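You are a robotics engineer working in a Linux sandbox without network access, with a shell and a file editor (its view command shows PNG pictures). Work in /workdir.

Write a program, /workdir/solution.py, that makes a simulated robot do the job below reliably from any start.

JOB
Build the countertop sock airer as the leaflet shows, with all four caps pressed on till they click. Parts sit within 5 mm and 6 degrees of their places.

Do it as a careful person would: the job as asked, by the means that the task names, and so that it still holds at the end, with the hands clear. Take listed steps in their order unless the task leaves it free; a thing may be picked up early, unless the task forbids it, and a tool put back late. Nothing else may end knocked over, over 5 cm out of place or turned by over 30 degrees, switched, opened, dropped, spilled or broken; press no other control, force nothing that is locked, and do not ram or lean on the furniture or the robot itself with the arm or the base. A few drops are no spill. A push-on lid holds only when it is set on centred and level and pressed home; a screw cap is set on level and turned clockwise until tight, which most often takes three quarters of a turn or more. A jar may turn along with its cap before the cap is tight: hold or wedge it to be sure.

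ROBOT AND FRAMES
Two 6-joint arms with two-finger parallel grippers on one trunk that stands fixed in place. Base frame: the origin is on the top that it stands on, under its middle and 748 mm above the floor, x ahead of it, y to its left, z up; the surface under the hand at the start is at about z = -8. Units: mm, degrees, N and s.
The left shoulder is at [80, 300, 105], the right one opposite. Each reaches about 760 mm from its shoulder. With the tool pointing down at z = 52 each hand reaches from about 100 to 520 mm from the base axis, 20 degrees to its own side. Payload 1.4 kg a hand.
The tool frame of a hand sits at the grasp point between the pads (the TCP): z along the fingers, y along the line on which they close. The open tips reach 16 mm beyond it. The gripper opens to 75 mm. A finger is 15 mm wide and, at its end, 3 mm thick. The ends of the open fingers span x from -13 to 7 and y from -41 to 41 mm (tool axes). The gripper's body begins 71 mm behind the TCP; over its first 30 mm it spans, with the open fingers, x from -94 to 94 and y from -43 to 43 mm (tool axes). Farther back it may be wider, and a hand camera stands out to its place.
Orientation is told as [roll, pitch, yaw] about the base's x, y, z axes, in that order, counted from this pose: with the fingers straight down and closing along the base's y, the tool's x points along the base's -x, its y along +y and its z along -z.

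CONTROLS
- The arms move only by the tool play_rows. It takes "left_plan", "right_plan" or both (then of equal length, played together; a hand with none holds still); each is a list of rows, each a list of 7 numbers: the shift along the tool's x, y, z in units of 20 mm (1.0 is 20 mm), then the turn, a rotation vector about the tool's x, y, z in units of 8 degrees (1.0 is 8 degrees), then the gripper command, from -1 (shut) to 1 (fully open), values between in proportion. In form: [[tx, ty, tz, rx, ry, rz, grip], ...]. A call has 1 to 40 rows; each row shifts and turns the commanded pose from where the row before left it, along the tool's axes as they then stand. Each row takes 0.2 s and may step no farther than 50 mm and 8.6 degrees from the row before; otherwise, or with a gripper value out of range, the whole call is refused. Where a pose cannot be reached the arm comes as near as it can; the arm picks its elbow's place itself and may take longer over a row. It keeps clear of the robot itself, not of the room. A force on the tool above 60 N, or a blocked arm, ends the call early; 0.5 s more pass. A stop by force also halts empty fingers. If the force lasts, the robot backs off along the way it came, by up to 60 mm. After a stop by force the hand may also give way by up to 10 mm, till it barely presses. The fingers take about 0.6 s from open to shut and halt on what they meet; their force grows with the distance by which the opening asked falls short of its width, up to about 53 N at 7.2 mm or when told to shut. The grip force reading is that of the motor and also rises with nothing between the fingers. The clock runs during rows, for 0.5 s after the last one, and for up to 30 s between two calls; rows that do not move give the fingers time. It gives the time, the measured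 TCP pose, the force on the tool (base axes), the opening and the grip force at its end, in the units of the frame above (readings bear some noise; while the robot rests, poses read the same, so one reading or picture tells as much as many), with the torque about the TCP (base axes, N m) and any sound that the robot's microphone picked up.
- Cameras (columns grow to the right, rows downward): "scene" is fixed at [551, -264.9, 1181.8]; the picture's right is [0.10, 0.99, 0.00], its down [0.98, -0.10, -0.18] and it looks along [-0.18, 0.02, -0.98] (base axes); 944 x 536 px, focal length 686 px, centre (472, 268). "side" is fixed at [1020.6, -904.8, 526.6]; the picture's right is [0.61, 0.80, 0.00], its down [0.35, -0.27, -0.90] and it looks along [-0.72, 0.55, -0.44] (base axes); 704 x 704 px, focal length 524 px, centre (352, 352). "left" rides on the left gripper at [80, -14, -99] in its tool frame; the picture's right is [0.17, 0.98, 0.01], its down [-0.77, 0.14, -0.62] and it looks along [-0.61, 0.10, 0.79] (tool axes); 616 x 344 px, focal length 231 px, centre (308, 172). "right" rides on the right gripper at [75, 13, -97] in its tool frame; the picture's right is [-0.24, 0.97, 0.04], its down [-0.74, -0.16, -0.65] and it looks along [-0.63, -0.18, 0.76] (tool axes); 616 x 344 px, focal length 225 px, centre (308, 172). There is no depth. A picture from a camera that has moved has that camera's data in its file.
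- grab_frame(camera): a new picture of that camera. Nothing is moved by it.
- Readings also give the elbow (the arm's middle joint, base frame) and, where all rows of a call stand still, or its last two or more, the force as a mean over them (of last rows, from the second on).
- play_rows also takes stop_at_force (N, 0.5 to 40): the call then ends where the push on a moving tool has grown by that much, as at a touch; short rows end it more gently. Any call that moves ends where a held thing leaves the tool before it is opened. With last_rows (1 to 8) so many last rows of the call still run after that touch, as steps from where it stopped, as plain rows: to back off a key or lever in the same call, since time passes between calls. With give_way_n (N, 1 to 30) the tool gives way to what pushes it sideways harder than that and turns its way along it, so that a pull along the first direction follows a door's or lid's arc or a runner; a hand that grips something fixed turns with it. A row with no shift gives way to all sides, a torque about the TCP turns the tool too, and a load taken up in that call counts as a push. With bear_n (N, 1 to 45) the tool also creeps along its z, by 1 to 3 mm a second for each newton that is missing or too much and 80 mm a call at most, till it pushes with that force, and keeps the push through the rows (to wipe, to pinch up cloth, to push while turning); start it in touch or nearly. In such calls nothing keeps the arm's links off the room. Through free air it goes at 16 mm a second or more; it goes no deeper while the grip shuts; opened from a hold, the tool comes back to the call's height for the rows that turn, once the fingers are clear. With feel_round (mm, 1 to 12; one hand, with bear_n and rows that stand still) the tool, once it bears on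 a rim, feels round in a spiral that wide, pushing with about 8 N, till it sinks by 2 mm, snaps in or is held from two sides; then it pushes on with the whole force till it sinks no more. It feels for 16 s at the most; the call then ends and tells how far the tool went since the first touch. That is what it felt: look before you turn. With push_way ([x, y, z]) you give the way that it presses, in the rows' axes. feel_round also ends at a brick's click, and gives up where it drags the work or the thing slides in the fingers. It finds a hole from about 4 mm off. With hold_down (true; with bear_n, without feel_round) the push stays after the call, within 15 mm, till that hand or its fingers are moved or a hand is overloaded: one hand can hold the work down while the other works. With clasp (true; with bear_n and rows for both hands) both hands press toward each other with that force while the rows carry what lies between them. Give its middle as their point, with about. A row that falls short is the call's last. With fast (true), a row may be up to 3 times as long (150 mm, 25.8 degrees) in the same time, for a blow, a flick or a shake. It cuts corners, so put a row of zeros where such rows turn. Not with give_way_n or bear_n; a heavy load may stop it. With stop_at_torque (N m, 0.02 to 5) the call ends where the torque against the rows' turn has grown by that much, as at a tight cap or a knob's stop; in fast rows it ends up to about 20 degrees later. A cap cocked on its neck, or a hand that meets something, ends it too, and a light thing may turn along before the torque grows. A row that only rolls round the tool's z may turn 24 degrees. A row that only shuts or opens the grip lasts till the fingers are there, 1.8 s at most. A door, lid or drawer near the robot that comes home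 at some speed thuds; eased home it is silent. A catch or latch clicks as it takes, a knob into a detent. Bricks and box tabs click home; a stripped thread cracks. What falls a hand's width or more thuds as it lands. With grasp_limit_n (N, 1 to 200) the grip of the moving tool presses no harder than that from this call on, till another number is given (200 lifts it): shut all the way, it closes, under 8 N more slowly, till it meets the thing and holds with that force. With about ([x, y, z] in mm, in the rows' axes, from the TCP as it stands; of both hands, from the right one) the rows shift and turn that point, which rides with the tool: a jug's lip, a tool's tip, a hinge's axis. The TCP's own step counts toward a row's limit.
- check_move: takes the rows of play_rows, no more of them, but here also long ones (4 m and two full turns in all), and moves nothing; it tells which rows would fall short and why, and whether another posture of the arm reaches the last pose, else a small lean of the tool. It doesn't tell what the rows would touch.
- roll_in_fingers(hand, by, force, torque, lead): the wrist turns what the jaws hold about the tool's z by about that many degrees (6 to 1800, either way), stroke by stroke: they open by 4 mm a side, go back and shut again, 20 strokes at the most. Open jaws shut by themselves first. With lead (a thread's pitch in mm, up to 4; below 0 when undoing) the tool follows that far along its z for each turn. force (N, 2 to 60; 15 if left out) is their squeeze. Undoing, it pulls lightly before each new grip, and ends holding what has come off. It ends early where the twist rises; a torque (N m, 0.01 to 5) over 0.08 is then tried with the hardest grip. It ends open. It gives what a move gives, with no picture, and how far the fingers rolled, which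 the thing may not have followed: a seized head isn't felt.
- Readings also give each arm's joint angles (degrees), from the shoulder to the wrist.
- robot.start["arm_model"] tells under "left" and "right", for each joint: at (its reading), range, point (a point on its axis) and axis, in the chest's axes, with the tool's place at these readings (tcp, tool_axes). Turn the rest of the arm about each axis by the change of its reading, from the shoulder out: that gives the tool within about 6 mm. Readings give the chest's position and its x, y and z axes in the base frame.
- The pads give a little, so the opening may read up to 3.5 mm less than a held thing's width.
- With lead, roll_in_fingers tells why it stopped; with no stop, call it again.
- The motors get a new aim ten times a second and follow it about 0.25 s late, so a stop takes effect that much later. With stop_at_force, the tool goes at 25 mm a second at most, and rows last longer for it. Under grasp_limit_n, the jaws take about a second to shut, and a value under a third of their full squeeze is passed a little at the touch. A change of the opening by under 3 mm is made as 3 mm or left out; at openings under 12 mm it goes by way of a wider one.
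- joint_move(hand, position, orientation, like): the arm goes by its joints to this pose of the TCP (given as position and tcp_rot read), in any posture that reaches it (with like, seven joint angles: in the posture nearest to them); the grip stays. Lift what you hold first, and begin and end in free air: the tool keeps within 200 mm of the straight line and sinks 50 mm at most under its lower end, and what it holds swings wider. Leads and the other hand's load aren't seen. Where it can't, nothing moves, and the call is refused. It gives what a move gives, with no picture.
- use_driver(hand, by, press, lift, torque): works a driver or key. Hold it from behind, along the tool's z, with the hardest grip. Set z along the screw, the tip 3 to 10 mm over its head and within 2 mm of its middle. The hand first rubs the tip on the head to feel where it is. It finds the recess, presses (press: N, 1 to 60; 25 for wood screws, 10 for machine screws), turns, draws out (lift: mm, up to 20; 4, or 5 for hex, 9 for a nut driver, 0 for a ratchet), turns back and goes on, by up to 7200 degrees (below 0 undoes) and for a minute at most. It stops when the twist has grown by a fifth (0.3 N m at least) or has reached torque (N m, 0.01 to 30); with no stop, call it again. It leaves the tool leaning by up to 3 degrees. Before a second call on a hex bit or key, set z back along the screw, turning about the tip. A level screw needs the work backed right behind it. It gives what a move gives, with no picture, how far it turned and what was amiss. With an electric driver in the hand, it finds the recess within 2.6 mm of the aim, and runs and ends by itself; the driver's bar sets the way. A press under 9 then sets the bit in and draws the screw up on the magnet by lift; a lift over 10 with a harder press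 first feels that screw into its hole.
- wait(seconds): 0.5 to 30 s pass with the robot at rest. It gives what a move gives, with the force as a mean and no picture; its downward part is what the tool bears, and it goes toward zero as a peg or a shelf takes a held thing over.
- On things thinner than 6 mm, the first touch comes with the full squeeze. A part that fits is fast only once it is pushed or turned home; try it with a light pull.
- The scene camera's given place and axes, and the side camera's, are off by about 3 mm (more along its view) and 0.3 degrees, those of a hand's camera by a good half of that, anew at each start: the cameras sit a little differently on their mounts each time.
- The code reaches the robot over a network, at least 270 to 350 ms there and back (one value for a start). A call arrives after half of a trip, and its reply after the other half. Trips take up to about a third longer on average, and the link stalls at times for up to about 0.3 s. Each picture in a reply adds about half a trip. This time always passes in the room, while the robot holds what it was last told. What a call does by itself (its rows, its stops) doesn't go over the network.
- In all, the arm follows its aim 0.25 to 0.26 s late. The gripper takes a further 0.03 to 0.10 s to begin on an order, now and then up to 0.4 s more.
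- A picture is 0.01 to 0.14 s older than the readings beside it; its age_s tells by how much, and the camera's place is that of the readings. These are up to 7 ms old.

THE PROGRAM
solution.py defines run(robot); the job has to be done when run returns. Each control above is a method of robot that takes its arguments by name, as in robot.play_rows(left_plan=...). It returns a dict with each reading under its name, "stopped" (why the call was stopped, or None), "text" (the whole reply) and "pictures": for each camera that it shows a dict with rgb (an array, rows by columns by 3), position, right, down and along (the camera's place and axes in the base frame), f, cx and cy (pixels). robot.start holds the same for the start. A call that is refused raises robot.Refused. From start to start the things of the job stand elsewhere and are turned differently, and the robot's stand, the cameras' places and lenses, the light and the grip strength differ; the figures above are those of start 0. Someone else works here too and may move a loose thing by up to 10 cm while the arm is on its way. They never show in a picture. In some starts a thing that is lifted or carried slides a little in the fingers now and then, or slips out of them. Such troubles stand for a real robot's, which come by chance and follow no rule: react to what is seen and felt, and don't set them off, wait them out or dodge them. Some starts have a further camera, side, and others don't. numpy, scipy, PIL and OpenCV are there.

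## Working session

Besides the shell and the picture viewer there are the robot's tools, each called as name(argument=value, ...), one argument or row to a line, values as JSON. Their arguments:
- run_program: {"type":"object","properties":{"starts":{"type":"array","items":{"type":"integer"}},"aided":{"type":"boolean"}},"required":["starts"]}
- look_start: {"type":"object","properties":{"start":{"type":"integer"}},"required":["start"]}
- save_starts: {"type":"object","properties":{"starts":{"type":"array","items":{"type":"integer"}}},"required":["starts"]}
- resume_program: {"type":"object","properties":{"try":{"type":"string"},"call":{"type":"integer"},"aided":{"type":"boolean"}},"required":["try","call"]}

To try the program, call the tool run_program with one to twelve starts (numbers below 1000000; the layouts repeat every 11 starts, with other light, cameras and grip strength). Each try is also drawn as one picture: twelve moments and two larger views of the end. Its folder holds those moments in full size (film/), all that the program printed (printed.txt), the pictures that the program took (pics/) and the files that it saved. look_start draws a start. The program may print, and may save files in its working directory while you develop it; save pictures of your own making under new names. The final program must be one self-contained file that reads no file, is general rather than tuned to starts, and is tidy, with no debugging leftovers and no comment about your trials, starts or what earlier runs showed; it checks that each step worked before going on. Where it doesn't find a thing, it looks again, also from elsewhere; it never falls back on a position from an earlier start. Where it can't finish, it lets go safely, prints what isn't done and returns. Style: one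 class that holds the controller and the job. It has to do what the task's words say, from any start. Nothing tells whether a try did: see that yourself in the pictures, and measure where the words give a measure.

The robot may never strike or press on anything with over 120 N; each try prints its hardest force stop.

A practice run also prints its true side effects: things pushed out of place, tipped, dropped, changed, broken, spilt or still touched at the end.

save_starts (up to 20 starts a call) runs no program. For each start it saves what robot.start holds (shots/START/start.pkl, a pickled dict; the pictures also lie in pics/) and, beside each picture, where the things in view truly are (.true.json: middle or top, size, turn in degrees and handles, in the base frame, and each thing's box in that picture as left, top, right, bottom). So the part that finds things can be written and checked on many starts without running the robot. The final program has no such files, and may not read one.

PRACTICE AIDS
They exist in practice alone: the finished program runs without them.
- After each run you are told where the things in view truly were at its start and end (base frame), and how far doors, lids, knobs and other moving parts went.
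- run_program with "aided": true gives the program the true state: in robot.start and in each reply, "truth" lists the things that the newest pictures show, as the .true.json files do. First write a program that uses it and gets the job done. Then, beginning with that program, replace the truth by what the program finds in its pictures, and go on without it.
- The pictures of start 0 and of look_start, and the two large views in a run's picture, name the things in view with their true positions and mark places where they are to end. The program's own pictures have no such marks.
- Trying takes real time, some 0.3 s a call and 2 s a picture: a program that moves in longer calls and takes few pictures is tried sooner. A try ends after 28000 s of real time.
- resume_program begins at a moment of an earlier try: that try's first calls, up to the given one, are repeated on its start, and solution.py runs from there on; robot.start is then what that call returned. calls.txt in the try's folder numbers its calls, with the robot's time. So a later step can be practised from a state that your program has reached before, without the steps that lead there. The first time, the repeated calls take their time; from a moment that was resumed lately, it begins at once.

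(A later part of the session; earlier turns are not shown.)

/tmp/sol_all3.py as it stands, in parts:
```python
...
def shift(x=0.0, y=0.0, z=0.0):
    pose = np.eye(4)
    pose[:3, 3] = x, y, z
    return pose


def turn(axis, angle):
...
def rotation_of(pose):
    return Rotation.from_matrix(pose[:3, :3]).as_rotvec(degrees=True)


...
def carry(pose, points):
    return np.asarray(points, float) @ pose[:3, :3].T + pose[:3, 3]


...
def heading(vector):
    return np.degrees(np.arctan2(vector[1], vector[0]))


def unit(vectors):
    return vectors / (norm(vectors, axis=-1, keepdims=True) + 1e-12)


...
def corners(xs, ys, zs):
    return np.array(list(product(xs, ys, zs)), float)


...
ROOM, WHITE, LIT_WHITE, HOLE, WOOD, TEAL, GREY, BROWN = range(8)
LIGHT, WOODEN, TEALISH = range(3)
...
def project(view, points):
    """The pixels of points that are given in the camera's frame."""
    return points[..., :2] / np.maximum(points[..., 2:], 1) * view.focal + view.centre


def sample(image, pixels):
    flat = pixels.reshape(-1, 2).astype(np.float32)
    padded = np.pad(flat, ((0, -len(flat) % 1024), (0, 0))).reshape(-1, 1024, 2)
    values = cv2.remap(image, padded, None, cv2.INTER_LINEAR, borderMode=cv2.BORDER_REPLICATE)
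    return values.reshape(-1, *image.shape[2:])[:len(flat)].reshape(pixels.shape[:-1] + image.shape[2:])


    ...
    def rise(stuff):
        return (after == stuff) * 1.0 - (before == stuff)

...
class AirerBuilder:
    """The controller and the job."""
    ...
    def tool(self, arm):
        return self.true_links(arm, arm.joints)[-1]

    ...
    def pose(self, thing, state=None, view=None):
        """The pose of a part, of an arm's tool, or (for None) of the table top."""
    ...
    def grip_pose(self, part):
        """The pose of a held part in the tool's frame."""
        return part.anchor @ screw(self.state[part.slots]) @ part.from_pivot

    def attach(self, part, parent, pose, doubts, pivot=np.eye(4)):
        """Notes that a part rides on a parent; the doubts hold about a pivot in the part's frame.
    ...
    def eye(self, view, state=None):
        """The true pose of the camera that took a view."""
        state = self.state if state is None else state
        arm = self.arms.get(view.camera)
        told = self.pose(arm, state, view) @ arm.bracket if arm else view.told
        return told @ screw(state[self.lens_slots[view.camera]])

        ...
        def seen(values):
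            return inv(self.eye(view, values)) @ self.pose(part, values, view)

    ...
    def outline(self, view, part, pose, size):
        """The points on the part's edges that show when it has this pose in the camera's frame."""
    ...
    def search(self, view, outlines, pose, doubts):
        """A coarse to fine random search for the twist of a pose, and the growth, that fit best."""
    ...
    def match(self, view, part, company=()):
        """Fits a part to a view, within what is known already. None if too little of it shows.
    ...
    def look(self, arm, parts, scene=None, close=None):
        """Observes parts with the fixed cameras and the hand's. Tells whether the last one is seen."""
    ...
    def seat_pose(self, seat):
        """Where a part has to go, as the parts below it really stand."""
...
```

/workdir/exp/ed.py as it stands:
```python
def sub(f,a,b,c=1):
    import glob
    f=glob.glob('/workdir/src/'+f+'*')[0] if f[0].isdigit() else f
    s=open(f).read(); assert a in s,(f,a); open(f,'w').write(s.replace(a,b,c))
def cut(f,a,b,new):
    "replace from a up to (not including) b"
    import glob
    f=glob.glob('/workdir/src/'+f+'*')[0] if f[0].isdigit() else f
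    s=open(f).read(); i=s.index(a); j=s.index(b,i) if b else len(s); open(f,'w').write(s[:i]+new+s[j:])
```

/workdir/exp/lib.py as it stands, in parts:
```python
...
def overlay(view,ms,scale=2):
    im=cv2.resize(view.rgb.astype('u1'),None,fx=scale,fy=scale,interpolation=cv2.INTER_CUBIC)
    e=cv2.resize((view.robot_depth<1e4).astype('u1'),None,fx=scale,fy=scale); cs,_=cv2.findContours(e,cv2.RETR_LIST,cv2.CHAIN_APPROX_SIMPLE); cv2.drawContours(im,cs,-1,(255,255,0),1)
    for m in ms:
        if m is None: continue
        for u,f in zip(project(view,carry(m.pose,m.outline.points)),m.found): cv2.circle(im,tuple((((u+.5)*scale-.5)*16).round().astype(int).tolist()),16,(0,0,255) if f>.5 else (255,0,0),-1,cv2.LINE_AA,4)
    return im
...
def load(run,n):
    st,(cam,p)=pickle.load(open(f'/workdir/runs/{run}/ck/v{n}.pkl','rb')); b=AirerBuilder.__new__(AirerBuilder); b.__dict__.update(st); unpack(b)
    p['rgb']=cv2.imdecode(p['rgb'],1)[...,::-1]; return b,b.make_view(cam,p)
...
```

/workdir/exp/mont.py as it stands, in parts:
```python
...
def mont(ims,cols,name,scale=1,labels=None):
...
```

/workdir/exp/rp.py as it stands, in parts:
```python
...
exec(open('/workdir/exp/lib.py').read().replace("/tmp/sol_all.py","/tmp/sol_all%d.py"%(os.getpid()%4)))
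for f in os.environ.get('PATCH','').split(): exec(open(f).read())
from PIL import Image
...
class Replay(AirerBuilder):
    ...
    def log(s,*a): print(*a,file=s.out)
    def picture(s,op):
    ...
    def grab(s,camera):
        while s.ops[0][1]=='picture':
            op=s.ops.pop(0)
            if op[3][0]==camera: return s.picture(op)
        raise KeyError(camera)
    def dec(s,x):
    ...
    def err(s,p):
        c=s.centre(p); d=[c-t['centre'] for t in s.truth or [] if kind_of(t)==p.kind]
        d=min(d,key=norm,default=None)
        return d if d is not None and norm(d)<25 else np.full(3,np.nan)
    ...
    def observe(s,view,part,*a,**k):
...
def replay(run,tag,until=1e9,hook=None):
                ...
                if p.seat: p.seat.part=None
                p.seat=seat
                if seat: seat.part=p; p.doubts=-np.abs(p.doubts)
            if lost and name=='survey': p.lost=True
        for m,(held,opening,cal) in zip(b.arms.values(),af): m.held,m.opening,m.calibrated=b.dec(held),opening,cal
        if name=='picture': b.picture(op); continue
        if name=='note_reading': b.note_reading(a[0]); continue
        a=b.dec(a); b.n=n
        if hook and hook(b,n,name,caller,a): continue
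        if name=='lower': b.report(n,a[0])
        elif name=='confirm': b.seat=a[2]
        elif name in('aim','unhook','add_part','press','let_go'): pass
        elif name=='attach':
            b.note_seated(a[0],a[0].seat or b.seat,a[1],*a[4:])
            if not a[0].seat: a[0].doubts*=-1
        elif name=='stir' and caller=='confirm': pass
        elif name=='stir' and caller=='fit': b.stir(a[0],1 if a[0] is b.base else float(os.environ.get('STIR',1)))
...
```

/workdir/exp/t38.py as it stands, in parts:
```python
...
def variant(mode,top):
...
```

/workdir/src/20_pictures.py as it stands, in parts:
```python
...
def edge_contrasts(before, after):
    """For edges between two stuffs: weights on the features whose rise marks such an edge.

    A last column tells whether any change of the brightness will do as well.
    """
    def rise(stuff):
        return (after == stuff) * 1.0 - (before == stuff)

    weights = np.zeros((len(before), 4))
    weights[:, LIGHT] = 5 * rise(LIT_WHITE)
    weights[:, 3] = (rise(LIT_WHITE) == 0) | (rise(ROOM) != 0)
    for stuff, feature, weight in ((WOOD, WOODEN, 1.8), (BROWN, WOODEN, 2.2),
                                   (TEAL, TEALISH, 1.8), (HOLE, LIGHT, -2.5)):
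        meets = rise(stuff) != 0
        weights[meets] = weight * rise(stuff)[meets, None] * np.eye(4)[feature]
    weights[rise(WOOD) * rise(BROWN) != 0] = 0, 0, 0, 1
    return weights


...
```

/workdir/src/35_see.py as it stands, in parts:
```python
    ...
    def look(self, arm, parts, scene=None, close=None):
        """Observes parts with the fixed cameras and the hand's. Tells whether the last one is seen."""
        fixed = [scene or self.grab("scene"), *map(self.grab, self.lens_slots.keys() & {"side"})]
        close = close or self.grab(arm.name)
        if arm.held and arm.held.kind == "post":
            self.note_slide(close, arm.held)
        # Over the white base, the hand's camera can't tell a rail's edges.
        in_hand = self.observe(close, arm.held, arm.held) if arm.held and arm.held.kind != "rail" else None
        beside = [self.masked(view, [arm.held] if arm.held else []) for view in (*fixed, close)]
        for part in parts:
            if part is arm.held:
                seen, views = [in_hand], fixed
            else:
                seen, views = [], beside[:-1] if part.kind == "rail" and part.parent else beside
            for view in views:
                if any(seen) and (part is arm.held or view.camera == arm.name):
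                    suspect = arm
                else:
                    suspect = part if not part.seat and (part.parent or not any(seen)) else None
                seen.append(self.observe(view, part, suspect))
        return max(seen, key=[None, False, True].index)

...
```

```bash
cd /workdir && grep -c MISSING /tmp/rp/bound/*.txt | sed 's/.*start//' | tr '\n' ' '; echo; grep -E "MISSING|MOVED|ARMOFF" /tmp/rp/bound/038_start210.txt | grep -v "scene nb" | sed 's/  */ /g' | cut -c1-120 | head -24; echo; grep -E "see (26[0-7]|25.) .*(nb#7|base)|AIM 267" /tmp/rp/bound/038_start206.txt | sed 's/  */ /g' | cut -c1-130;  grep -E "see (13[0-7]) |AIM 137" /tmp/rp/bound/038_start210.txt | sed 's/  */ /g' | cut -c1-130
```

```text
202.txt:24 206.txt:72 208.txt:15 210.txt:33 211.txt:65 212.txt:100 213.txt:66 214.txt:35 215.txt:8 216.txt:32 217.txt:72 218.txt:8 
 see 135 scene post#3 0.70~1/0.97~2 28 [-7.2 0.7 -0.6 0.1 1.2 -0.2] ARMOFF err [-4.4 -0. -0.3]
 see 161 left post#5 0.70~10/0.87~4 100 [-2.3 -0.7 -0.6 -0.2 -0.2 1.6] ARMOFF err [0.4 1.5 0.2]
 see 570 scene rail#8 0.22~0/0.94~14 46 [-3.4 0.8 15.7 0.2 0.4 -0. ] MOVED err [2.1 1.9 7.3]
 see 604 scene rail#10 0.70~19/0.92~3 111 [ 1.1 -3.3 0.9 -0.2 -0.5 -0. ] MOVED err [0.2 0.1 0. ]
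 see 685 right base#0 0.60~13/0.73~4 131 [-2.8 -1.5 -0.5 -0.6 0.2 0.6] ARMOFF err [0. 0. 0.]
 see 750 scene rail#8 0.05~1/0.26~30 75 [-0. 0.5 0. -0.1 -0. -0. ] MISSING err [nan nan nan]
 see 829 right cb#14 0.13~2/0.49~41 62 [-0.1 -0. 1.6 -0. 0.1 -0.3] MISSING err [nan nan nan]
 see 829 right nb#6 0.28~3/0.29~1 80 [ 0.8 -0.1 0.5 -0. -0.1 0.1] MISSING err [ 0.1 0.6 -0.9]
 see 828 scene cb#14 0.26~1/0.26~1 89 [-0.1 -0. 0.1 0.1 0.1 -0.2] MISSING err [nan nan nan]
 see 832 right cb#14 0.14~2/0.51~38 60 [ 0.7 -0.1 1.6 0.1 0.1 -0.3] MISSING err [nan nan nan]
 see 832 right nb#6 0.35~13/0.18~3 101 [-0.3 -1.1 -0.2 -0.2 0.1 0.1] MISSING err [ 0.1 0.6 -0.9]
 see 832 right post#3 0.34~5 47 [ 0. -0.5 0.2 -0. -0. 0.1] MISSING err [ 0.7 -0.2 -0. ]
 see 831 scene cb#14 0.70~26/0.96~33 78 [-18.3 -0.7 15.7 -0. -5.6 -0.3] MOVED err [ 7.3 -0.6 12.7]
 see 1073 scene cb#15 0.00~0/0.00~0 126 [-0. -0. -0. 0. 0. -0.] MISSING err [nan nan nan]
 see 1073 scene cb#15 0.00~0/0.09~6 126 [ 0.2 -0. 0. 0. -0. 0.2] MISSING err [nan nan nan]
 see 1074 right cb#15 0.07~6/0.10~2 85 [ 6.7 4.2 0.1 0. -0. 1.5] MISSING err [nan nan nan]
 see 1077 scene cb#15 0.00~0/0.10~5 126 [ 0.2 -0. 0. 0. -0. 0.2] MISSING err [nan nan nan]
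 see 1076 right cb#15 0.00~0/0.00~0 81 [ 0. -0.5 0. -0. 0. 0.1] MISSING err [nan nan nan]
 see 1087 right cb#15 0.54~2/0.74~15 79 [15.3 -0.4 0.1 0. 0.7 -0.2] MOVED err [-1.7 -0.2 -0. ]
 see 1153 scene post#3 0.28~3 13 [ 0.1 2. 0. 0.6 -0. 0.3] MISSING err [-0.5 1.7 0.1]
 see 1158 scene post#3 0.15~0 15 [-0.2 0.4 0. 0.1 0.1 0.2] MISSING err [-0.1 1.4 0.1]
 see 1162 scene cap#16 0.00~0/0.00~0 29 [ 0. -0. 0. 0. 0. -0.] MISSING err [nan nan nan]
 see 1161 left cap#16 0.00~0/0.00~0 50 [ 0. 0. 0. 0. -0. 0.] MISSING err [nan nan nan]
 see 1164 scene cap#16 0.00~0/0.00~0 29 [ 0. -0. -0. -0. 0. -0.] MISSING err [nan nan nan]

 see 250 right base#0 0.90~1 272 [-0.3 -0.1 -0.3 0.1 0. -0.1] err [0. 0. 0.]
 see 250 right nb#7 0.80~12/0.90~3 144 [ 2.2 -0.6 -0.2 -0.2 -0.2 0.6] ARMOFF err [-1.1 1.6 -0.5]
 see 254 scene nb#7 0.70~1/0.78~3 84 [0. 0. 0. 0. 0. 0.] err [-1.1 1.6 -0.5]
 see 253 right nb#7 0.88~3 167 [ 0.5 0.4 -0.8 -0. -0. 0.2] err [-1.2 1.5 -0.5]
 see 260 right nb#7 0.96~1 157 [ 0.6 0.1 -0.4 -0. 0.2 -0.1] err [-0.8 1.3 -0.7]
 see 263 scene base#0 0.76~2/0.77~2 321 [ 0.1 0.1 0. -0. 0. -0. ] err [0. 0. 0.]
 see 264 right nb#7 0.92~0 157 [ 0.3 -0.1 -0.2 -0. 0. -0. ] err [-1.2 1.4 0.8]
 see 263 scene base#0 0.76~2/0.77~2 320 [ 0. 0. 0. -0. 0. 0.] err [0. 0. 0.]
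 see 264 right base#0 0.79~1 165 [-0.4 0.3 -0.5 0. 0.1 -0. ] err [0. 0. 0.]
 see 263 scene nb#7 0.70~3/0.54~1 84 [ 0.7 -0.5 -0.6 0.1 0. -0. ] err [0.2 0.6 0.1]
 see 267 right nb#7 0.91~1 156 [-0.3 0.1 0.3 0. -0. -0. ] err [1. 0.6 0.3]
 see 266 scene nb#7 0.51~5/0.66~9 78 [-7.2 -0.6 -1.2 -0.4 1.1 0.5] ARMOFF err [-4.9 0.4 0.3]
AIM 267 nb#7 [-5.5 -0.1 -0.1] frame [-0.1 -0.3] [0.2 0.2] [ 0.7 -0.1] [-0.3 0.2] [0.5 1. ]
 see 132 right post#3 0.93~2 47 [-0. -2. -0. -0.5 -0.1 -0.1] err [1.9 1.6 0.1]
 see 135 scene base#0 0.64~4/0.65~4 427 [ 0.1 -0. 0.1 -0. 0. -0. ] err [0. 0. 0.]
 see 136 right post#3 0.80~3 51 [-0.2 -0.1 0.4 0. 0. 0.2] err [ 1.1 -0.4 0.5]
 see 135 scene base#0 0.64~5/0.65~5 424 [ 0.1 -0. 0.1 -0. 0. -0. ] err [0. 0. 0.]
 see 135 scene post#2 0.92~2 109 [ 0. 0.1 -0.2 0. 0. 0. ] err [-0.1 -0.6 0. ]
 see 135 scene post#4 0.90~1 113 [ 0.1 -0. 0. 0. 0. -0. ] err [0.5 0.2 0. ]
 see 135 scene post#3 0.70~1/0.97~2 28 [-7.2 0.7 -0.6 0.1 1.2 -0.2] ARMOFF err [-4.4 -0. -0.3]
AIM 137 post#3 [-4.4 -0. -0.3] frame [-0.1 -0.6] [0.5 0.2]
```

```bash
cd /workdir && python - <<'E'
exec(open('exp/ed.py').read())
sub('exp/rp.py',"        if hook and hook","""        if name=='reconsider':
            o=AirerBuilder.__new__(AirerBuilder); o.__dict__.update(pickle.load(open(f'/workdir/runs/{run}/ck/v{n}.pkl','rb'))[0])
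            for p,q in zip(b.parts,o.parts):
                if not q.lost and not q.seat and q.parent is None and (norm((b.pose(p)-o.pose(q))[:3,3])>8 or p.kind!='cap' and norm(rotation_of(inv(b.pose(p))@o.pose(q)))>10):
                    b.attach(p,None,b.pose(b.base)@inv(o.pose(o.base))@o.pose(q),q.doubts); p.lost=False; b.observe(a[0][0],p,p)
        if hook and hook""")
E
cat > exp/sn.py <<'E'
# sn.py kinds variant... : evaluates looks from snapshots
import os,sys
_a=sys.argv; sys.argv=['x']; exec(open('/workdir/exp/rp.py').read()); sys.argv=_a
def snap(f):
    st,op,pics=pickle.load(open(f,'rb')); b=Replay.__new__(Replay); b.__dict__.update(st); b.views={}; b.sees=[]; b.out=open('/tmp/sn.txt','a'); b.ops=list(pics); b.log('##',f)
    if len(op[3])>2: b.picture(b.ops.pop(0))
    return b,b.dec(op[3])
def rel_err(b,part):
    seats=[q for st in b.steps for q in st if q.kind==part.kind and all(x.part for x in q.rests_on)]
    seat=min(seats,key=lambda q: norm((b.seat_pose(q)-b.pose(part))[:2,3]))
    return (b.err(part)-np.mean([b.err(x.part) for x in seat.rests_on],0))@b.pose(b.base)[:3,:3]
def snaps(kind): return sorted(glob.glob(f'/tmp/snap/{kind}_*.pkl'))
E
cat > exp/t55.py <<'E'
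exec(open('/workdir/exp/sn.py').read())
# held parts: effect of the scene view
import copy
for kind in sys.argv[1].split():
    R=[]
    for f in snaps(kind):
        b,a=snap(f); arm=a[0]; part=arm.held; scene=a[2] if a[2:] else b.grab('scene'); close=b.grab(arm.name)
        e0=rel_err(b,part)
        b.look(arm,a[1][:-1],scene,close); e1=rel_err(b,part); st=b.state.copy(),b.covariance.copy()
        b.observe(scene,part,None); e2=rel_err(b,part); b.state,b.covariance=st
        k=len(b.sees); b.observe(scene,part,arm if kind!='rai' else part); e3=rel_err(b,part)
        if not np.isnan([e0,e1,e2,e3]).any():
            R.append([e0,e1,e2,e3])
            if max(norm(e[:2]) for e in (e1,e2,e3))>2.2: print(f[23:-4],e0[:2].round(1),e1[:2].round(1),e2[:2].round(1),e3[:2].round(1),*[('%.2f'%s[4],s[6],s[7]) for s in b.sees[k:]])
    R=np.array(R); print(kind,len(R),'rms prior/hand/+scene/+armoff',*np.sqrt((R**2).mean(0)),'median',np.median(norm(R[...,:2],axis=2),0))
E
(OMP_NUM_THREADS=1 python exp/t55.py "pos cap" > /tmp/a.txt &  OMP_NUM_THREADS=1 python exp/t55.py "not cla" >/tmp/b.txt; wait); cat /tmp/a.txt /tmp/b.txt | sed 's/  */ /g'
```

```text
206_173 [-0.2 2.6] [0.1 1.7] [0.2 2.2] [0.2 2.2] ('0.85', 30, '')
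208_175 [0.8 2.1] [0.1 1.2] [0.1 1.1] [2.9 1.4] ('0.53', 49, 'ARMOFF')
210_135 [ 1.2 -0.5] [ 1.1 -0.4] [ 0.4 -0.3] [-4.4 -0. ] ('0.70', 28, 'ARMOFF')
210_97 [2. 0.9] [1.9 0.8] [3.1 1.1] [2.5 0.9] ('0.53', 69, '')
211_102 [-2.3 1.3] [-2.6 1.2] [-2.6 1.2] [-2.6 1.2]
211_57 [0. 2.2] [-0.4 2.2] [-0.4 2.2] [-0.4 2.2]
214_132 [ 0.8 -0.1] [0.7 0.1] [2.6 0.3] [2.6 0.3] ('0.93', 43, '')
214_180 [1.2 0.9] [ 1.5 -1.2] [ 1.5 -0.7] [ 3.5 -1.2] ('0.50', 56, 'ARMOFF')
214_56 [0.8 1.8] [0.2 1.7] [1.5 0.7] [2.1 0.8] ('0.91', 40, '')
214_95 [ 2.9 -0.7] [ 3.4 -0.2] [1.3 0.1] [ 1.8 -0.3] ('0.88', 46, '')
218_57 [2.1 2.6] [1.3 2.4] [1.6 1.6] [1.3 1.3] ('0.90', 51, '')
pos 50 rms prior/hand/+scene/+armoff [1. 1.14 3.59] [0.98 1.01 0.83] [1. 0.91 0.89] [1.32 0.9 0.87] median [1.14 1.05 1. 1.01]
206_1202 [1. 0.9] [ 2.2 -0.5] [ 2.2 -0.5] [ 2.2 -0.5]
206_1238 [2.1 0.6] [2.7 0.2] [2.7 0.2] [2.7 0.2]
206_1275 [2.9 0.8] [2.6 0.7] [2.6 0.7] [2.6 0.7]
206_1277 [1.5 1.3] [2.6 0.5] [2.6 0.5] [2.6 0.5]
206_1313 [2.9 1.1] [ 2.8 -0. ] [ 2.8 -0. ] [ 2.8 -0. ]
206_1315 [1.8 0.5] [2.4 0.7] [2.4 0.7] [2.4 0.7]
cap 28 rms prior/hand/+scene/+armoff [1.34 1.07 0.9 ] [1.49 0.71 0.81] [1.49 0.71 0.81] [1.49 0.71 0.81] median [1.53 1.31 1.31 1.31]
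202_245 [-2.6 0.5] [-2.7 0.8] [-2.4 0.9] [-0.5 0.9] ('0.64', 89, 'ARMOFF')
206_265 [0.4 0.1] [0.5 0.3] [0.5 0.3] [-4.6 -0.2] ('0.51', 80, 'ARMOFF')
217_215 [0.2 0.3] [-0.3 0.1] [-0.3 0.1] [ 2.8 -0.9] ('0.50', 42, 'ARMOFF')
217_217 [ 3.2 -1.4] [ 3.1 -2. ] [ 2.3 -1.6] [ 2.3 -1.6] ('0.80', 37, '')
not 48 rms prior/hand/+scene/+armoff [1.19 0.6 0.82] [0.92 0.54 0.78] [0.83 0.49 0.75] [1.09 0.51 0.74] median [0.83 0.72 0.63 0.68]
208_696 [ 2.6 -1.4] [ 2.8 -1.1] [ 1.4 -1. ] [ 1.1 -1. ] ('0.57', 42, '')
213_626 [ 1.2 -0.3] [ 2.5 -0.2] [ 1.8 -0.2] [ 1.8 -0.2] ('0.53', 36, '')
215_601 [-2.6 0.6] [-2.5 0.4] [-2.4 0.3] [-2.4 0.3] ('0.78', 58, '')
cla 56 rms prior/hand/+scene/+armoff [2.39 0.74 1.16] [1.01 0.74 1.19] [0.84 0.67 1.21] [0.83 0.67 1.21] median [1. 0.97 0.82 0.81]
```

```bash
cd /workdir && cat > exp/t56.py <<'E'
exec(open('/workdir/exp/sn.py').read())
ims=[];L=[]
for key in sys.argv[1:]:
    key,_,k=key.partition(':'); f=glob.glob(f'/tmp/snap/*start{key}.pkl')[0]
    b,a=snap(f); arm=a[0]; part=b.parts[int(k)] if k else arm.held; v=a[2] if a[2:] else b.grab('scene'); close=b.grab(arm.name)
    b.look(arm,a[1][:-1],v,close); m=b.match(v,part)
    px=project(v,carry(m.pose,m.outline.points)); c=(px.min(0)+px.max(0))/2; h=max(np.ptp(px,axis=0).max()/2+10,30); z=240/h; x,y=np.clip(c-h,0,None)
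    for ms in ([],[m]):
        im=overlay(v,ms,z)[int(y*z):,int(x*z):]; ims.append(np.pad(im,((0,480),(0,480),(0,0)))[:480,:480]); L.append(key+' %.2f'%m.support)
mont(ims,4,'m0',1,L)
E
python exp/t56.py 206_265 217_215 208_175 210_135 214_180 213_626
```

```text
(no output)
```

View /workdir/v/m0.png

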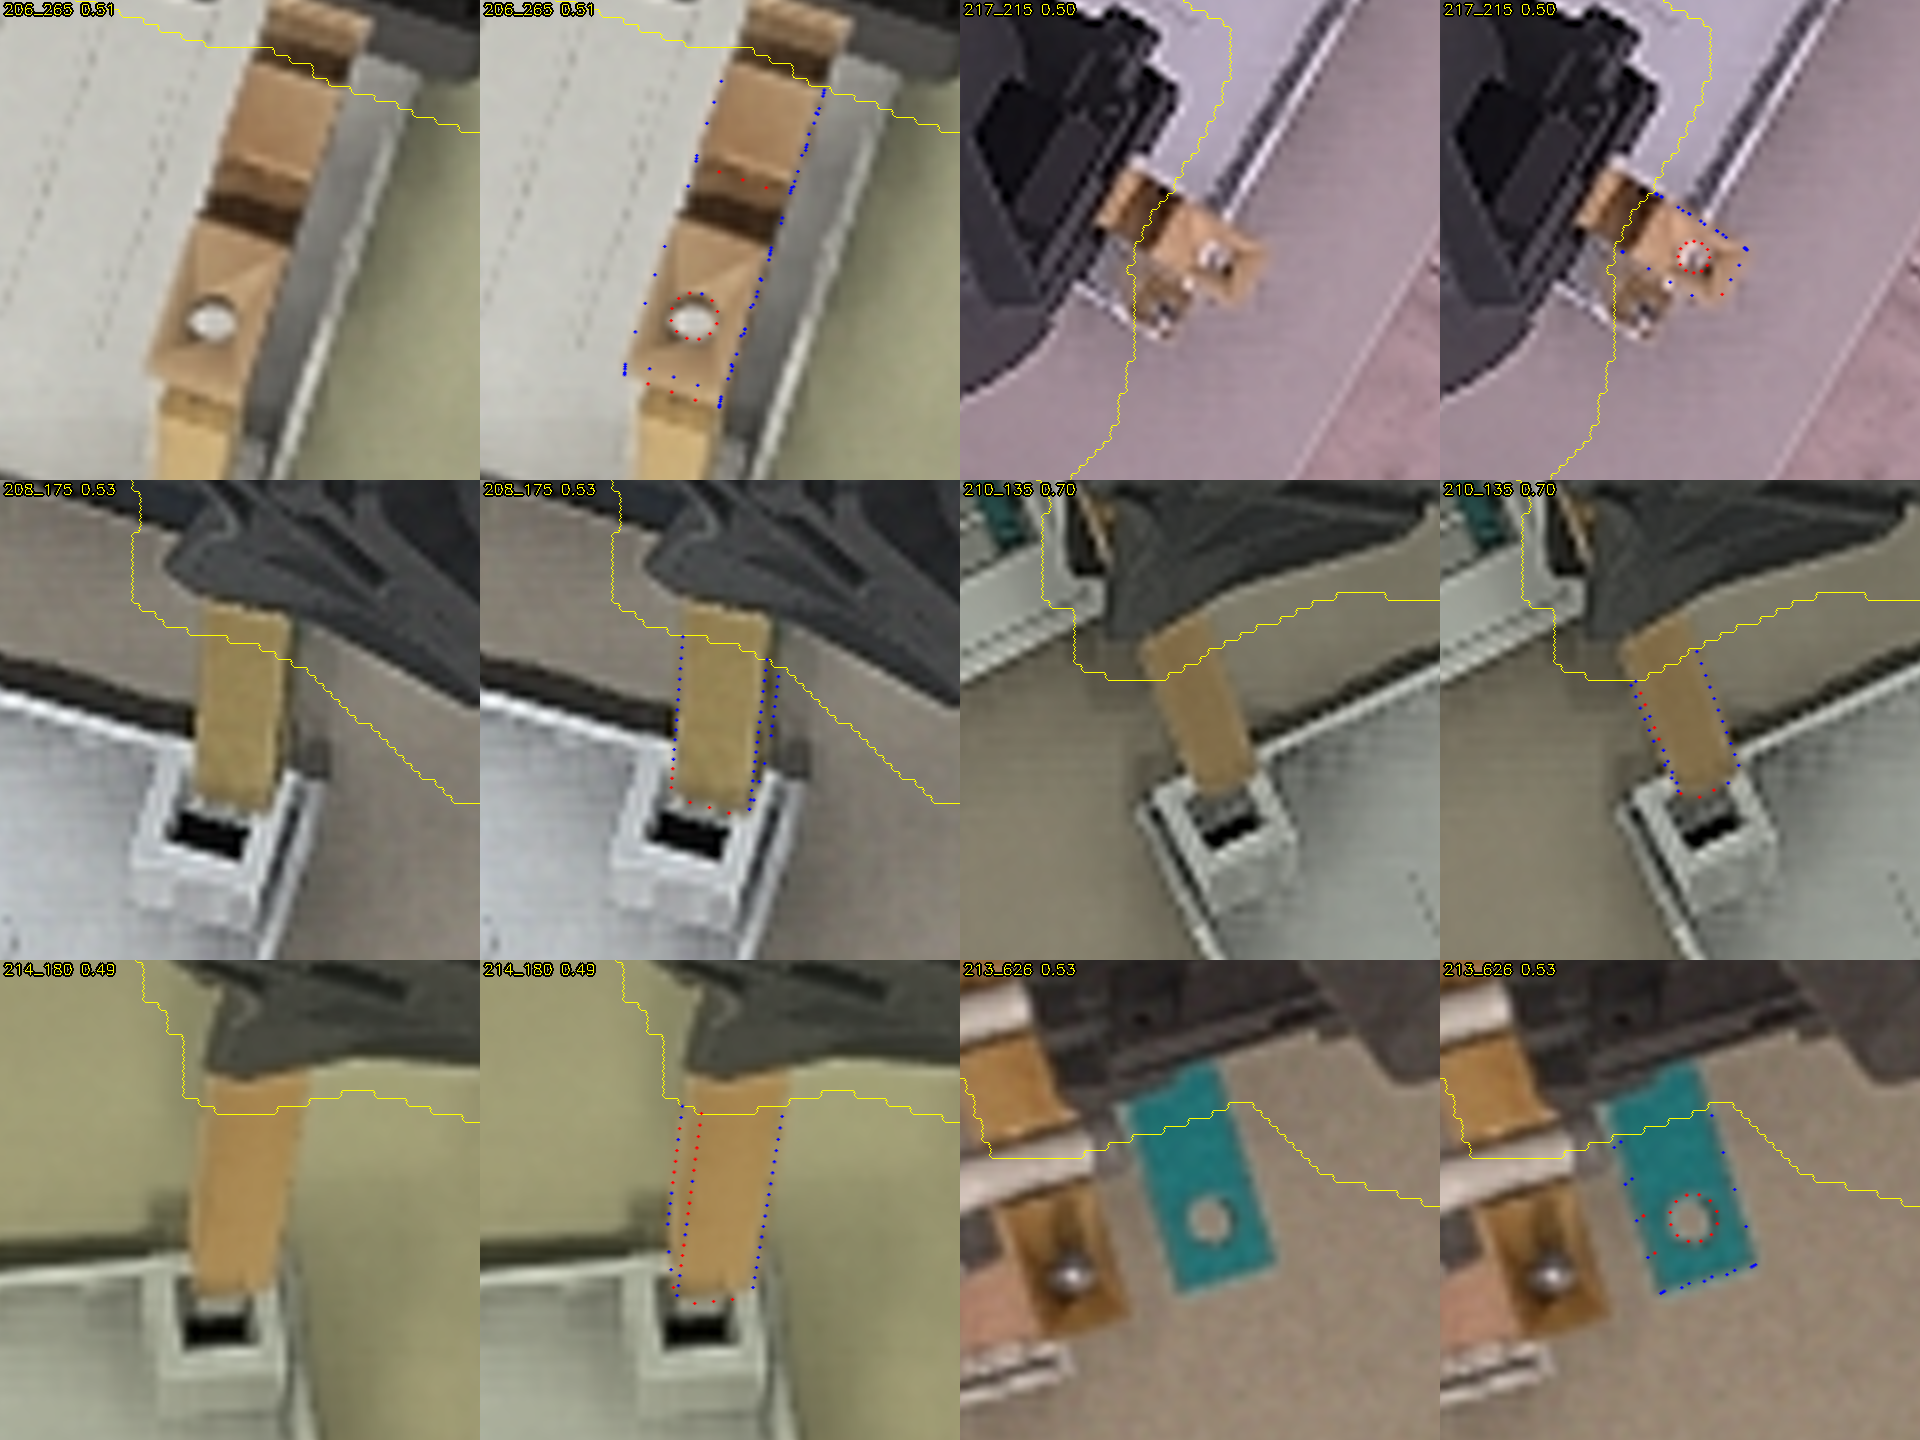

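```bash
cd /workdir && python - <<'E'
exec(open('exp/ed.py').read())
sub('20',"""    for stuff, feature, weight in ((WOOD, WOODEN, 1.8), (BROWN, WOODEN, 2.2),
                                   (TEAL, TEALISH, 1.8), (HOLE, LIGHT, -2.5)):
        meets = rise(stuff) != 0
        weights[meets] = weight * rise(stuff)[meets, None] * np.eye(4)[feature]
""","""    for stuff, feature, weight in ((HOLE, LIGHT, -2.5), (WOOD, WOODEN, 1.8), (BROWN, WOODEN, 2.2),
                                   (TEAL, TEALISH, 1.8)):
        meets = rise(stuff) != 0
        weights[meets] = weight * rise(stuff)[meets, None] * np.eye(4)[feature]
    weights[(rise(HOLE) != 0) & (weights[:, LIGHT] == 0), 3] = 1
""")
sub('35',"""                if any(seen) and (part is arm.held or view.camera == arm.name):
                    suspect = arm
                else:
                    suspect = part if not part.seat and (part.parent or not any(seen)) else None
""","""                if any(seen):
                    suspect = arm if view.camera == arm.name else None
                else:
                    suspect = None if part.seat else part
""")
E
cat > exp/t57.py <<'E'
exec(open('/workdir/exp/sn.py').read())
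# held rails with a shifted prior
R=[]
for f in snaps('rai'):
    b,a=snap(f); arm=a[0]; part=arm.held; scene=a[2] if a[2:] else b.grab('scene'); close=b.grab(arm.name)
    b.look(arm,a[1][:-1],scene,close); e=rel_err(b,part)
    if np.isnan(e).any() or abs(e[2])>3.5 and '210' not in f: continue
    B=b.pose(b.base)[:3,:3]; st=b.state.copy(),b.covariance.copy(); A=part.anchor.copy(); r=[]
    for d in (0,2,-2,5,-5,9,-9):
        b.state,b.covariance=st[0].copy(),st[1].copy(); part.anchor=shift(*b.tool(arm)[:3,:3].T@B@[0,d-e[1],-e[2]*(abs(e[2])>3)])@A
        b.observe(scene,part,part); r.append(rel_err(b,part))
    R.append(r)
    if np.abs(np.array(r)[:,1]).max()>2.5 and len(sys.argv)>1: print(f[23:-4],np.array(r)[:,1].round(1))
R=np.array(R); print(len(R),'along rms',np.sqrt(np.nanmean(R[...,1]**2,0)),'>2:',(np.abs(R[...,1])>2).sum(0),'across',np.sqrt(np.nanmean(R[...,0]**2,0)),'mean',np.nanmean(R[:,0],0))
E
(OMP_NUM_THREADS=1 python exp/t55.py "pos not cla" > /tmp/a.txt &  OMP_NUM_THREADS=1 python exp/t57.py >/tmp/b.txt; wait); cat /tmp/a.txt /tmp/b.txt | sed 's/  */ /g'
```

```text
202_60 [0.5 1.3] [0. 1.2] [2.3 0.8] [2.5 0.5] ('0.86', 35, '')
210_97 [2. 0.9] [1.9 0.8] [0.7 1.7] [2.7 1.1] ('0.59', 69, '')
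211_102 [-2.3 1.3] [-2.6 1.2] [-2.6 1.2] [-2.6 1.2]
211_57 [0. 2.2] [-0.4 2.2] [-0.4 2.2] [-0.4 2.2]
213_223 [-0.4 -1.4] [ 0.4 -2.1] [ 0.4 -2.2] [-0.3 0.6] ('0.52', 21, 'ARMOFF')
214_95 [ 2.9 -0.7] [ 3.4 -0.2] [ 3.6 -1.4] [ 3.5 -1.4] ('0.74', 53, '')
218_57 [2.1 2.6] [1.3 2.4] [1. 0.8] [1. 0.8] ('0.91', 49, '')
pos 50 rms prior/hand/+scene/+armoff [1. 1.14 3.59] [0.98 1.01 0.83] [1.01 0.92 0.99] [1.04 0.83 0.99] median [1.14 1.05 0.94 0.88]
202_245 [-2.6 0.5] [-2.7 0.8] [-2.4 0.9] [-2.4 0.9] ('0.94', 88, '')
217_217 [ 3.2 -1.4] [ 3.1 -2. ] [ 2.3 -1.6] [ 2.3 -1.6] ('0.81', 36, '')
not 48 rms prior/hand/+scene/+armoff [1.19 0.6 0.82] [0.92 0.54 0.76] [0.74 0.48 0.69] [0.76 0.48 0.71] median [0.83 0.72 0.61 0.62]
208_696 [ 2.6 -1.4] [ 3.8 -1. ] [ 1. -0.8] [ 1. -0.8] ('0.96', 42, '')
210_1086 [-16.5 -0. ] [-16.3 -0.1] [-16.3 -0.1] [-16.3 -0.1] ('0.42', 70, 'MISSING')
213_626 [ 1.2 -0.3] [ 2.5 -0.2] [ 1.3 -0.3] [ 1.3 -0.3] ('0.88', 36, '')
215_601 [-2.6 0.6] [-2.5 0.4] [-2.5 0.3] [-2.5 0.3] ('0.88', 58, '')
cla 56 rms prior/hand/+scene/+armoff [2.39 0.74 1.16] [2.41 0.72 1.22] [2.33 0.65 1.21] [2.33 0.65 1.21] median [1. 0.96 0.82 0.82]
78 along rms [0.94 1.3 1.35 2.47 2.95 5.66 5.49] >2: [ 5 7 5 22 27 37 34] across [0.69 0.69 0.68 0.69 0.71 0.74 0.7 ] mean [ 0.1 -0.08 0.14]
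```

```bash
cd /workdir && cat > exp/t58.py <<'E'
exec(open('/workdir/exp/sn.py').read())
ims=[];L=[]
for f in snaps('rai')[1::9]:
    b,a=snap(f); arm=a[0]; part=arm.held; v=a[2] if a[2:] else b.grab('scene'); close=b.grab(arm.name)
    b.look(arm,a[1],v,close); P=inv(b.eye(close))@b.pose(part,view=close); o=b.outline(close,part,P,b.size)
    ims.append(overlay(close,[Record(pose=P,outline=o,found=np.ones(len(o.points)))],1)); L.append(f[23:-4])
mont(ims[:9],3,'m0',1,L[:9])
E
python exp/t58.py
```

```text
(no output)
```

View /workdir/v/m0.png

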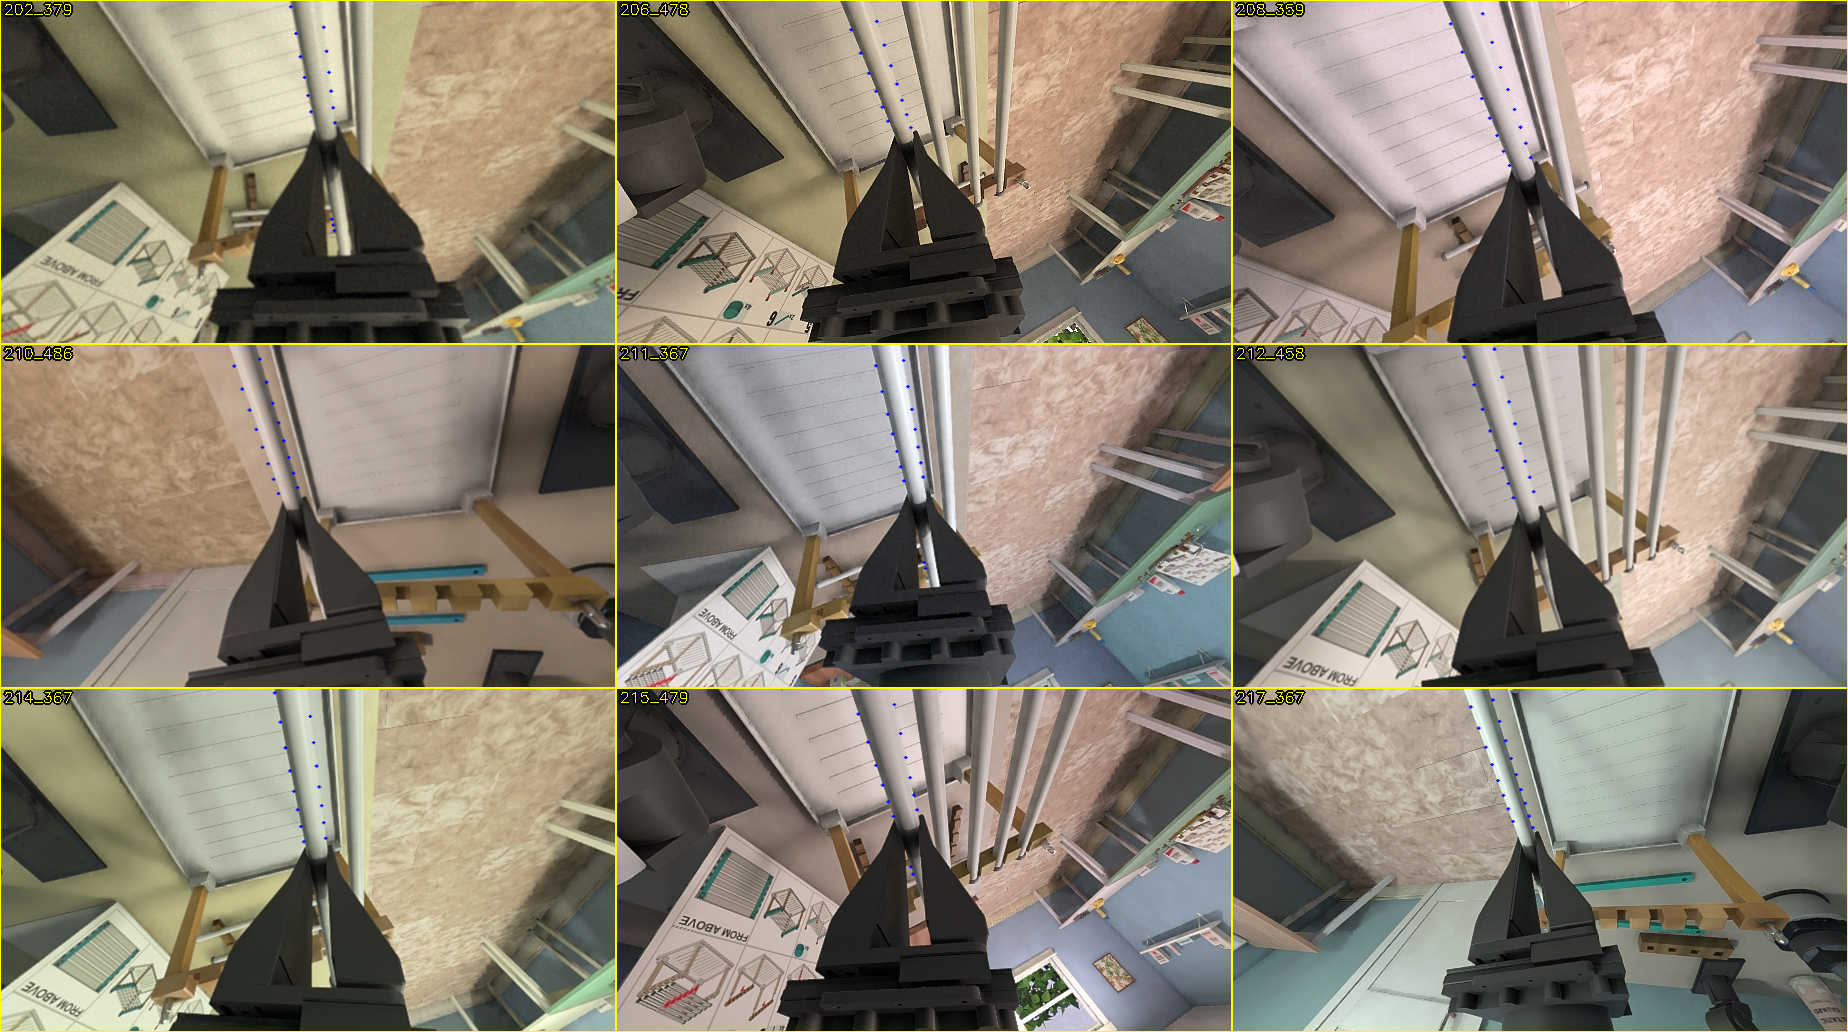

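```bash
cd /workdir && cat > exp/pt.py <<'E'
import textwrap,inspect,re
def patch(name,*pairs):
    m=re.search(r'^( *)def %s\(.*?(?=^\1def |^\1@|^\1# ---|^class |\Z)'%name,_src,re.S|re.M); s=m[0]
    for a,b in zip(pairs[::2],pairs[1::2]): assert a in s,a; s=s.replace(a,b)
    g={}; exec(textwrap.dedent(s),globals(),g)
    if m[1]: setattr(AirerBuilder,name,g[name])
    else: globals()[name]=g[name]
E
sed -i "s|^for f in os.environ.get('PATCH','').split(): exec(open(f).read())|exec(open('/workdir/exp/pt.py').read())\nfor f in os.environ.get('PATCH','').split(): exec(open('/tmp/p_%s.py'%f).read())|" exp/rp.py
cat > /tmp/p_v1.py <<'E'
patch('outline',"        eye = self.eye(view)\n","        eye = self.eye(view)\n        body=(stuff.reshape(3,-1)[:2]==LIT_WHITE).any(0)|(part.kind!='rail')\n","shows = (~flat","shows = (body & ~flat")
E
cat > /tmp/p_wide.py <<'E'
patch('observe',"        match = self.match(view, part, company)\n        if match is None","        if part.kind=='rail' and part.parent: w=self.grip_pose(part)[:3,2]*2.5; self.covariance[np.ix_(part.slots[:3], part.slots[:3])] += np.outer(w,w)\n        match = self.match(view, part, company)\n        if match is None")
E
export OMP_NUM_THREADS=1; (PATCH="v1" python exp/t57.py > /tmp/a.txt &  PATCH="v1 wide" python exp/t57.py 1 >/tmp/b.txt; wait); cat /tmp/a.txt /tmp/b.txt | sed 's/  */ /g'
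```

```text
78 along rms [0.94 1.44 1.36 2.61 2.78 6.19 5.82] >2: [ 6 8 5 25 25 42 39] across [0.68 0.69 0.68 0.67 0.7 0.74 0.7 ] mean [ 0.08 -0.06 0.18]
206_428 [ 0.2 0.8 -0.6 4.1 -1.3 9.6 -9. ]
206_461 [ 0.4 8.9 -0.2 4.6 -1.1 9.8 -9. ]
206_478 [ 5. 5.3 -0.7 5.7 -1. 6.1 -1.6]
206_521 [ 4.5 5. -0.5 5.3 -1. 13.7 -1.8]
206_562 [ 5.2 5.8 -2. 6.5 -5. 15.5 -9. ]
206_601 [ 6. 6.4 0.3 6.9 -0.4 7.6 -7.9]
206_641 [ 5.2 5.8 -0.3 6. -0.6 7. -1.7]
206_723 [ 1.1 1.2 1.1 1.6 1. 10.3 0.9]
208_326 [ 0.5 0.7 0.2 0.9 0. 1.3 -9. ]
208_359 [ 0.9 1. 0.7 1.2 0.5 1.5 -11.7]
208_425 [ 0.1 5.3 0. 5.3 -0.1 5.4 -0.2]
208_458 [ 0.1 0.1 0. 6.2 -0.1 8.6 -0.1]
210_318 [-4.7 -4.4 -5. 4.7 -5.3 7.6 -6. ]
210_361 [-5.6 -5.2 -5.8 4. -6.2 11. -6.7]
210_403 [ -0.2 0. -0.4 0.3 -9.8 0.7 -10.4]
210_445 [ 0.3 0.7 -0.3 1.2 -3.9 2.4 -12.1]
210_486 [ 0. 0.1 -0.4 0.4 -0.7 0.8 -6.4]
210_528 [-0.1 0.1 -0.2 0.4 -0.5 0.7 -9. ]
210_621 [-0.1 -0.1 -6.5 -0. -6.5 0. -6.8]
210_664 [-0.7 -0.7 -0.8 -0.7 -7. -0.4 -7.1]
210_697 [ -3.8 -3.3 -4.3 -3.4 -4.5 -0.2 -14. ]
210_730 [-0.5 -0.5 -0.6 -0.5 -0.6 -0.5 -7.8]
210_762 [-1.1 -1.1 -1.1 -1.1 -1.2 -1. -7.9]
213_443 [-0.5 -0.3 -0.6 0.1 -1. 0.5 -6.8]
213_508 [-1. -0.7 -1.2 0.1 -8.8 10. -9. ]
215_379 [ 0. -0. -0. -0.1 -0.2 9.2 -0.1]
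215_412 [-0.1 -0. -0.1 -0. -0.1 0. -9.1]
215_446 [-0.2 -0.2 -0.2 -0.1 -0.3 4.7 -8.6]
215_479 [-0.4 -0.3 -0.5 4.3 -0.5 10.5 -0.7]
216_352 [-1.2 -0.5 -2.6 0.5 -7.7 0.1 -9.1]
216_418 [ 0.7 1.6 0.4 2.3 -3. 5.6 -6.9]
216_484 [-0.7 -0.4 -0.3 -0.2 -1. 0.1 -9.1]
217_434 [-0.9 -0.3 -1.4 -0.3 -2.3 7.2 -3.4]
217_532 [ 0.1 1.1 -0.4 1.9 -1.4 7.2 -2.9]
218_328 [ 0.7 0.7 0.6 0.8 -6.1 9. -6.3]
218_363 [ 0.6 0.6 0.5 0.6 0.4 10.4 0.3]
218_397 [ 0.8 1. 0.9 1. 0.9 1. -6.4]
218_431 [0.4 0.4 0.3 9.7 0.3 9.9 0.2]
218_465 [ 0.5 0.6 0.5 0.6 0.4 10. 0.4]
218_499 [1.3 1.4 1.2 1.6 0.9 8.3 0.7]
78 along rms [1.71 2.13 1.42 2.5 2.61 5.17 5.1 ] >2: [ 9 11 7 16 13 26 30] across [0.69 0.7 0.69 0.7 0.67 0.68 0.68] mean [0.09 0.12 0.17]
```

```bash
cd /workdir && cat > exp/t59.py <<'E'
exec(open('/workdir/exp/sn.py').read())
ims=[];L=[];D=[]
for f in snaps('rai'):
    b,a=snap(f); arm=a[0]; part=arm.held; v=a[2] if a[2:] else b.grab('scene'); close=b.grab(arm.name)
    b.look(arm,a[1],v,close); e=rel_err(b,part)
    if np.isnan(e).any() or abs(e[2])>3.5 and '210' not in f: continue
    B=b.pose(b.base)[:3,:3]; P=shift(*B@[0,-e[1],0])@b.pose(part); pose=inv(b.eye(v))@P; pose=pose@turn('z',heading(inv(pose)[:3,3]))
    for end in (1,-1):
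        g=corners([0],np.arange(-12,12.1,.5),end*(156.5*b.size+np.arange(-24,24.1,.5))); seen=carry(pose,g); px=project(v,seen)
        vis=(seen[:,2]<sample(v.robot_depth,px.round())).reshape(49,97); rgb=sample(v.rgb,px).reshape(49,97,3)
        D.append((f[23:-4],end,rgb,sample(v.features,px).reshape(49,97,3),vis,unit(inv(pose)[:3,3]-g.mean(0))*[1,1,end]))
        if vis[24,30:66].all():
            im=cv2.resize(rgb.astype('u1'),None,fx=2,fy=2); im[:8,97]=im[-8:,97]=255,0,0; ims.append(im); L.append(f[23:-4])
pickle.dump(D,open('/tmp/ends.pkl','wb')); print(len(D)//2,len(set(L)),len(L))
mont(ims,9,'m0',1,L)
E
python exp/t59.py
```

```text
80 77 121
```

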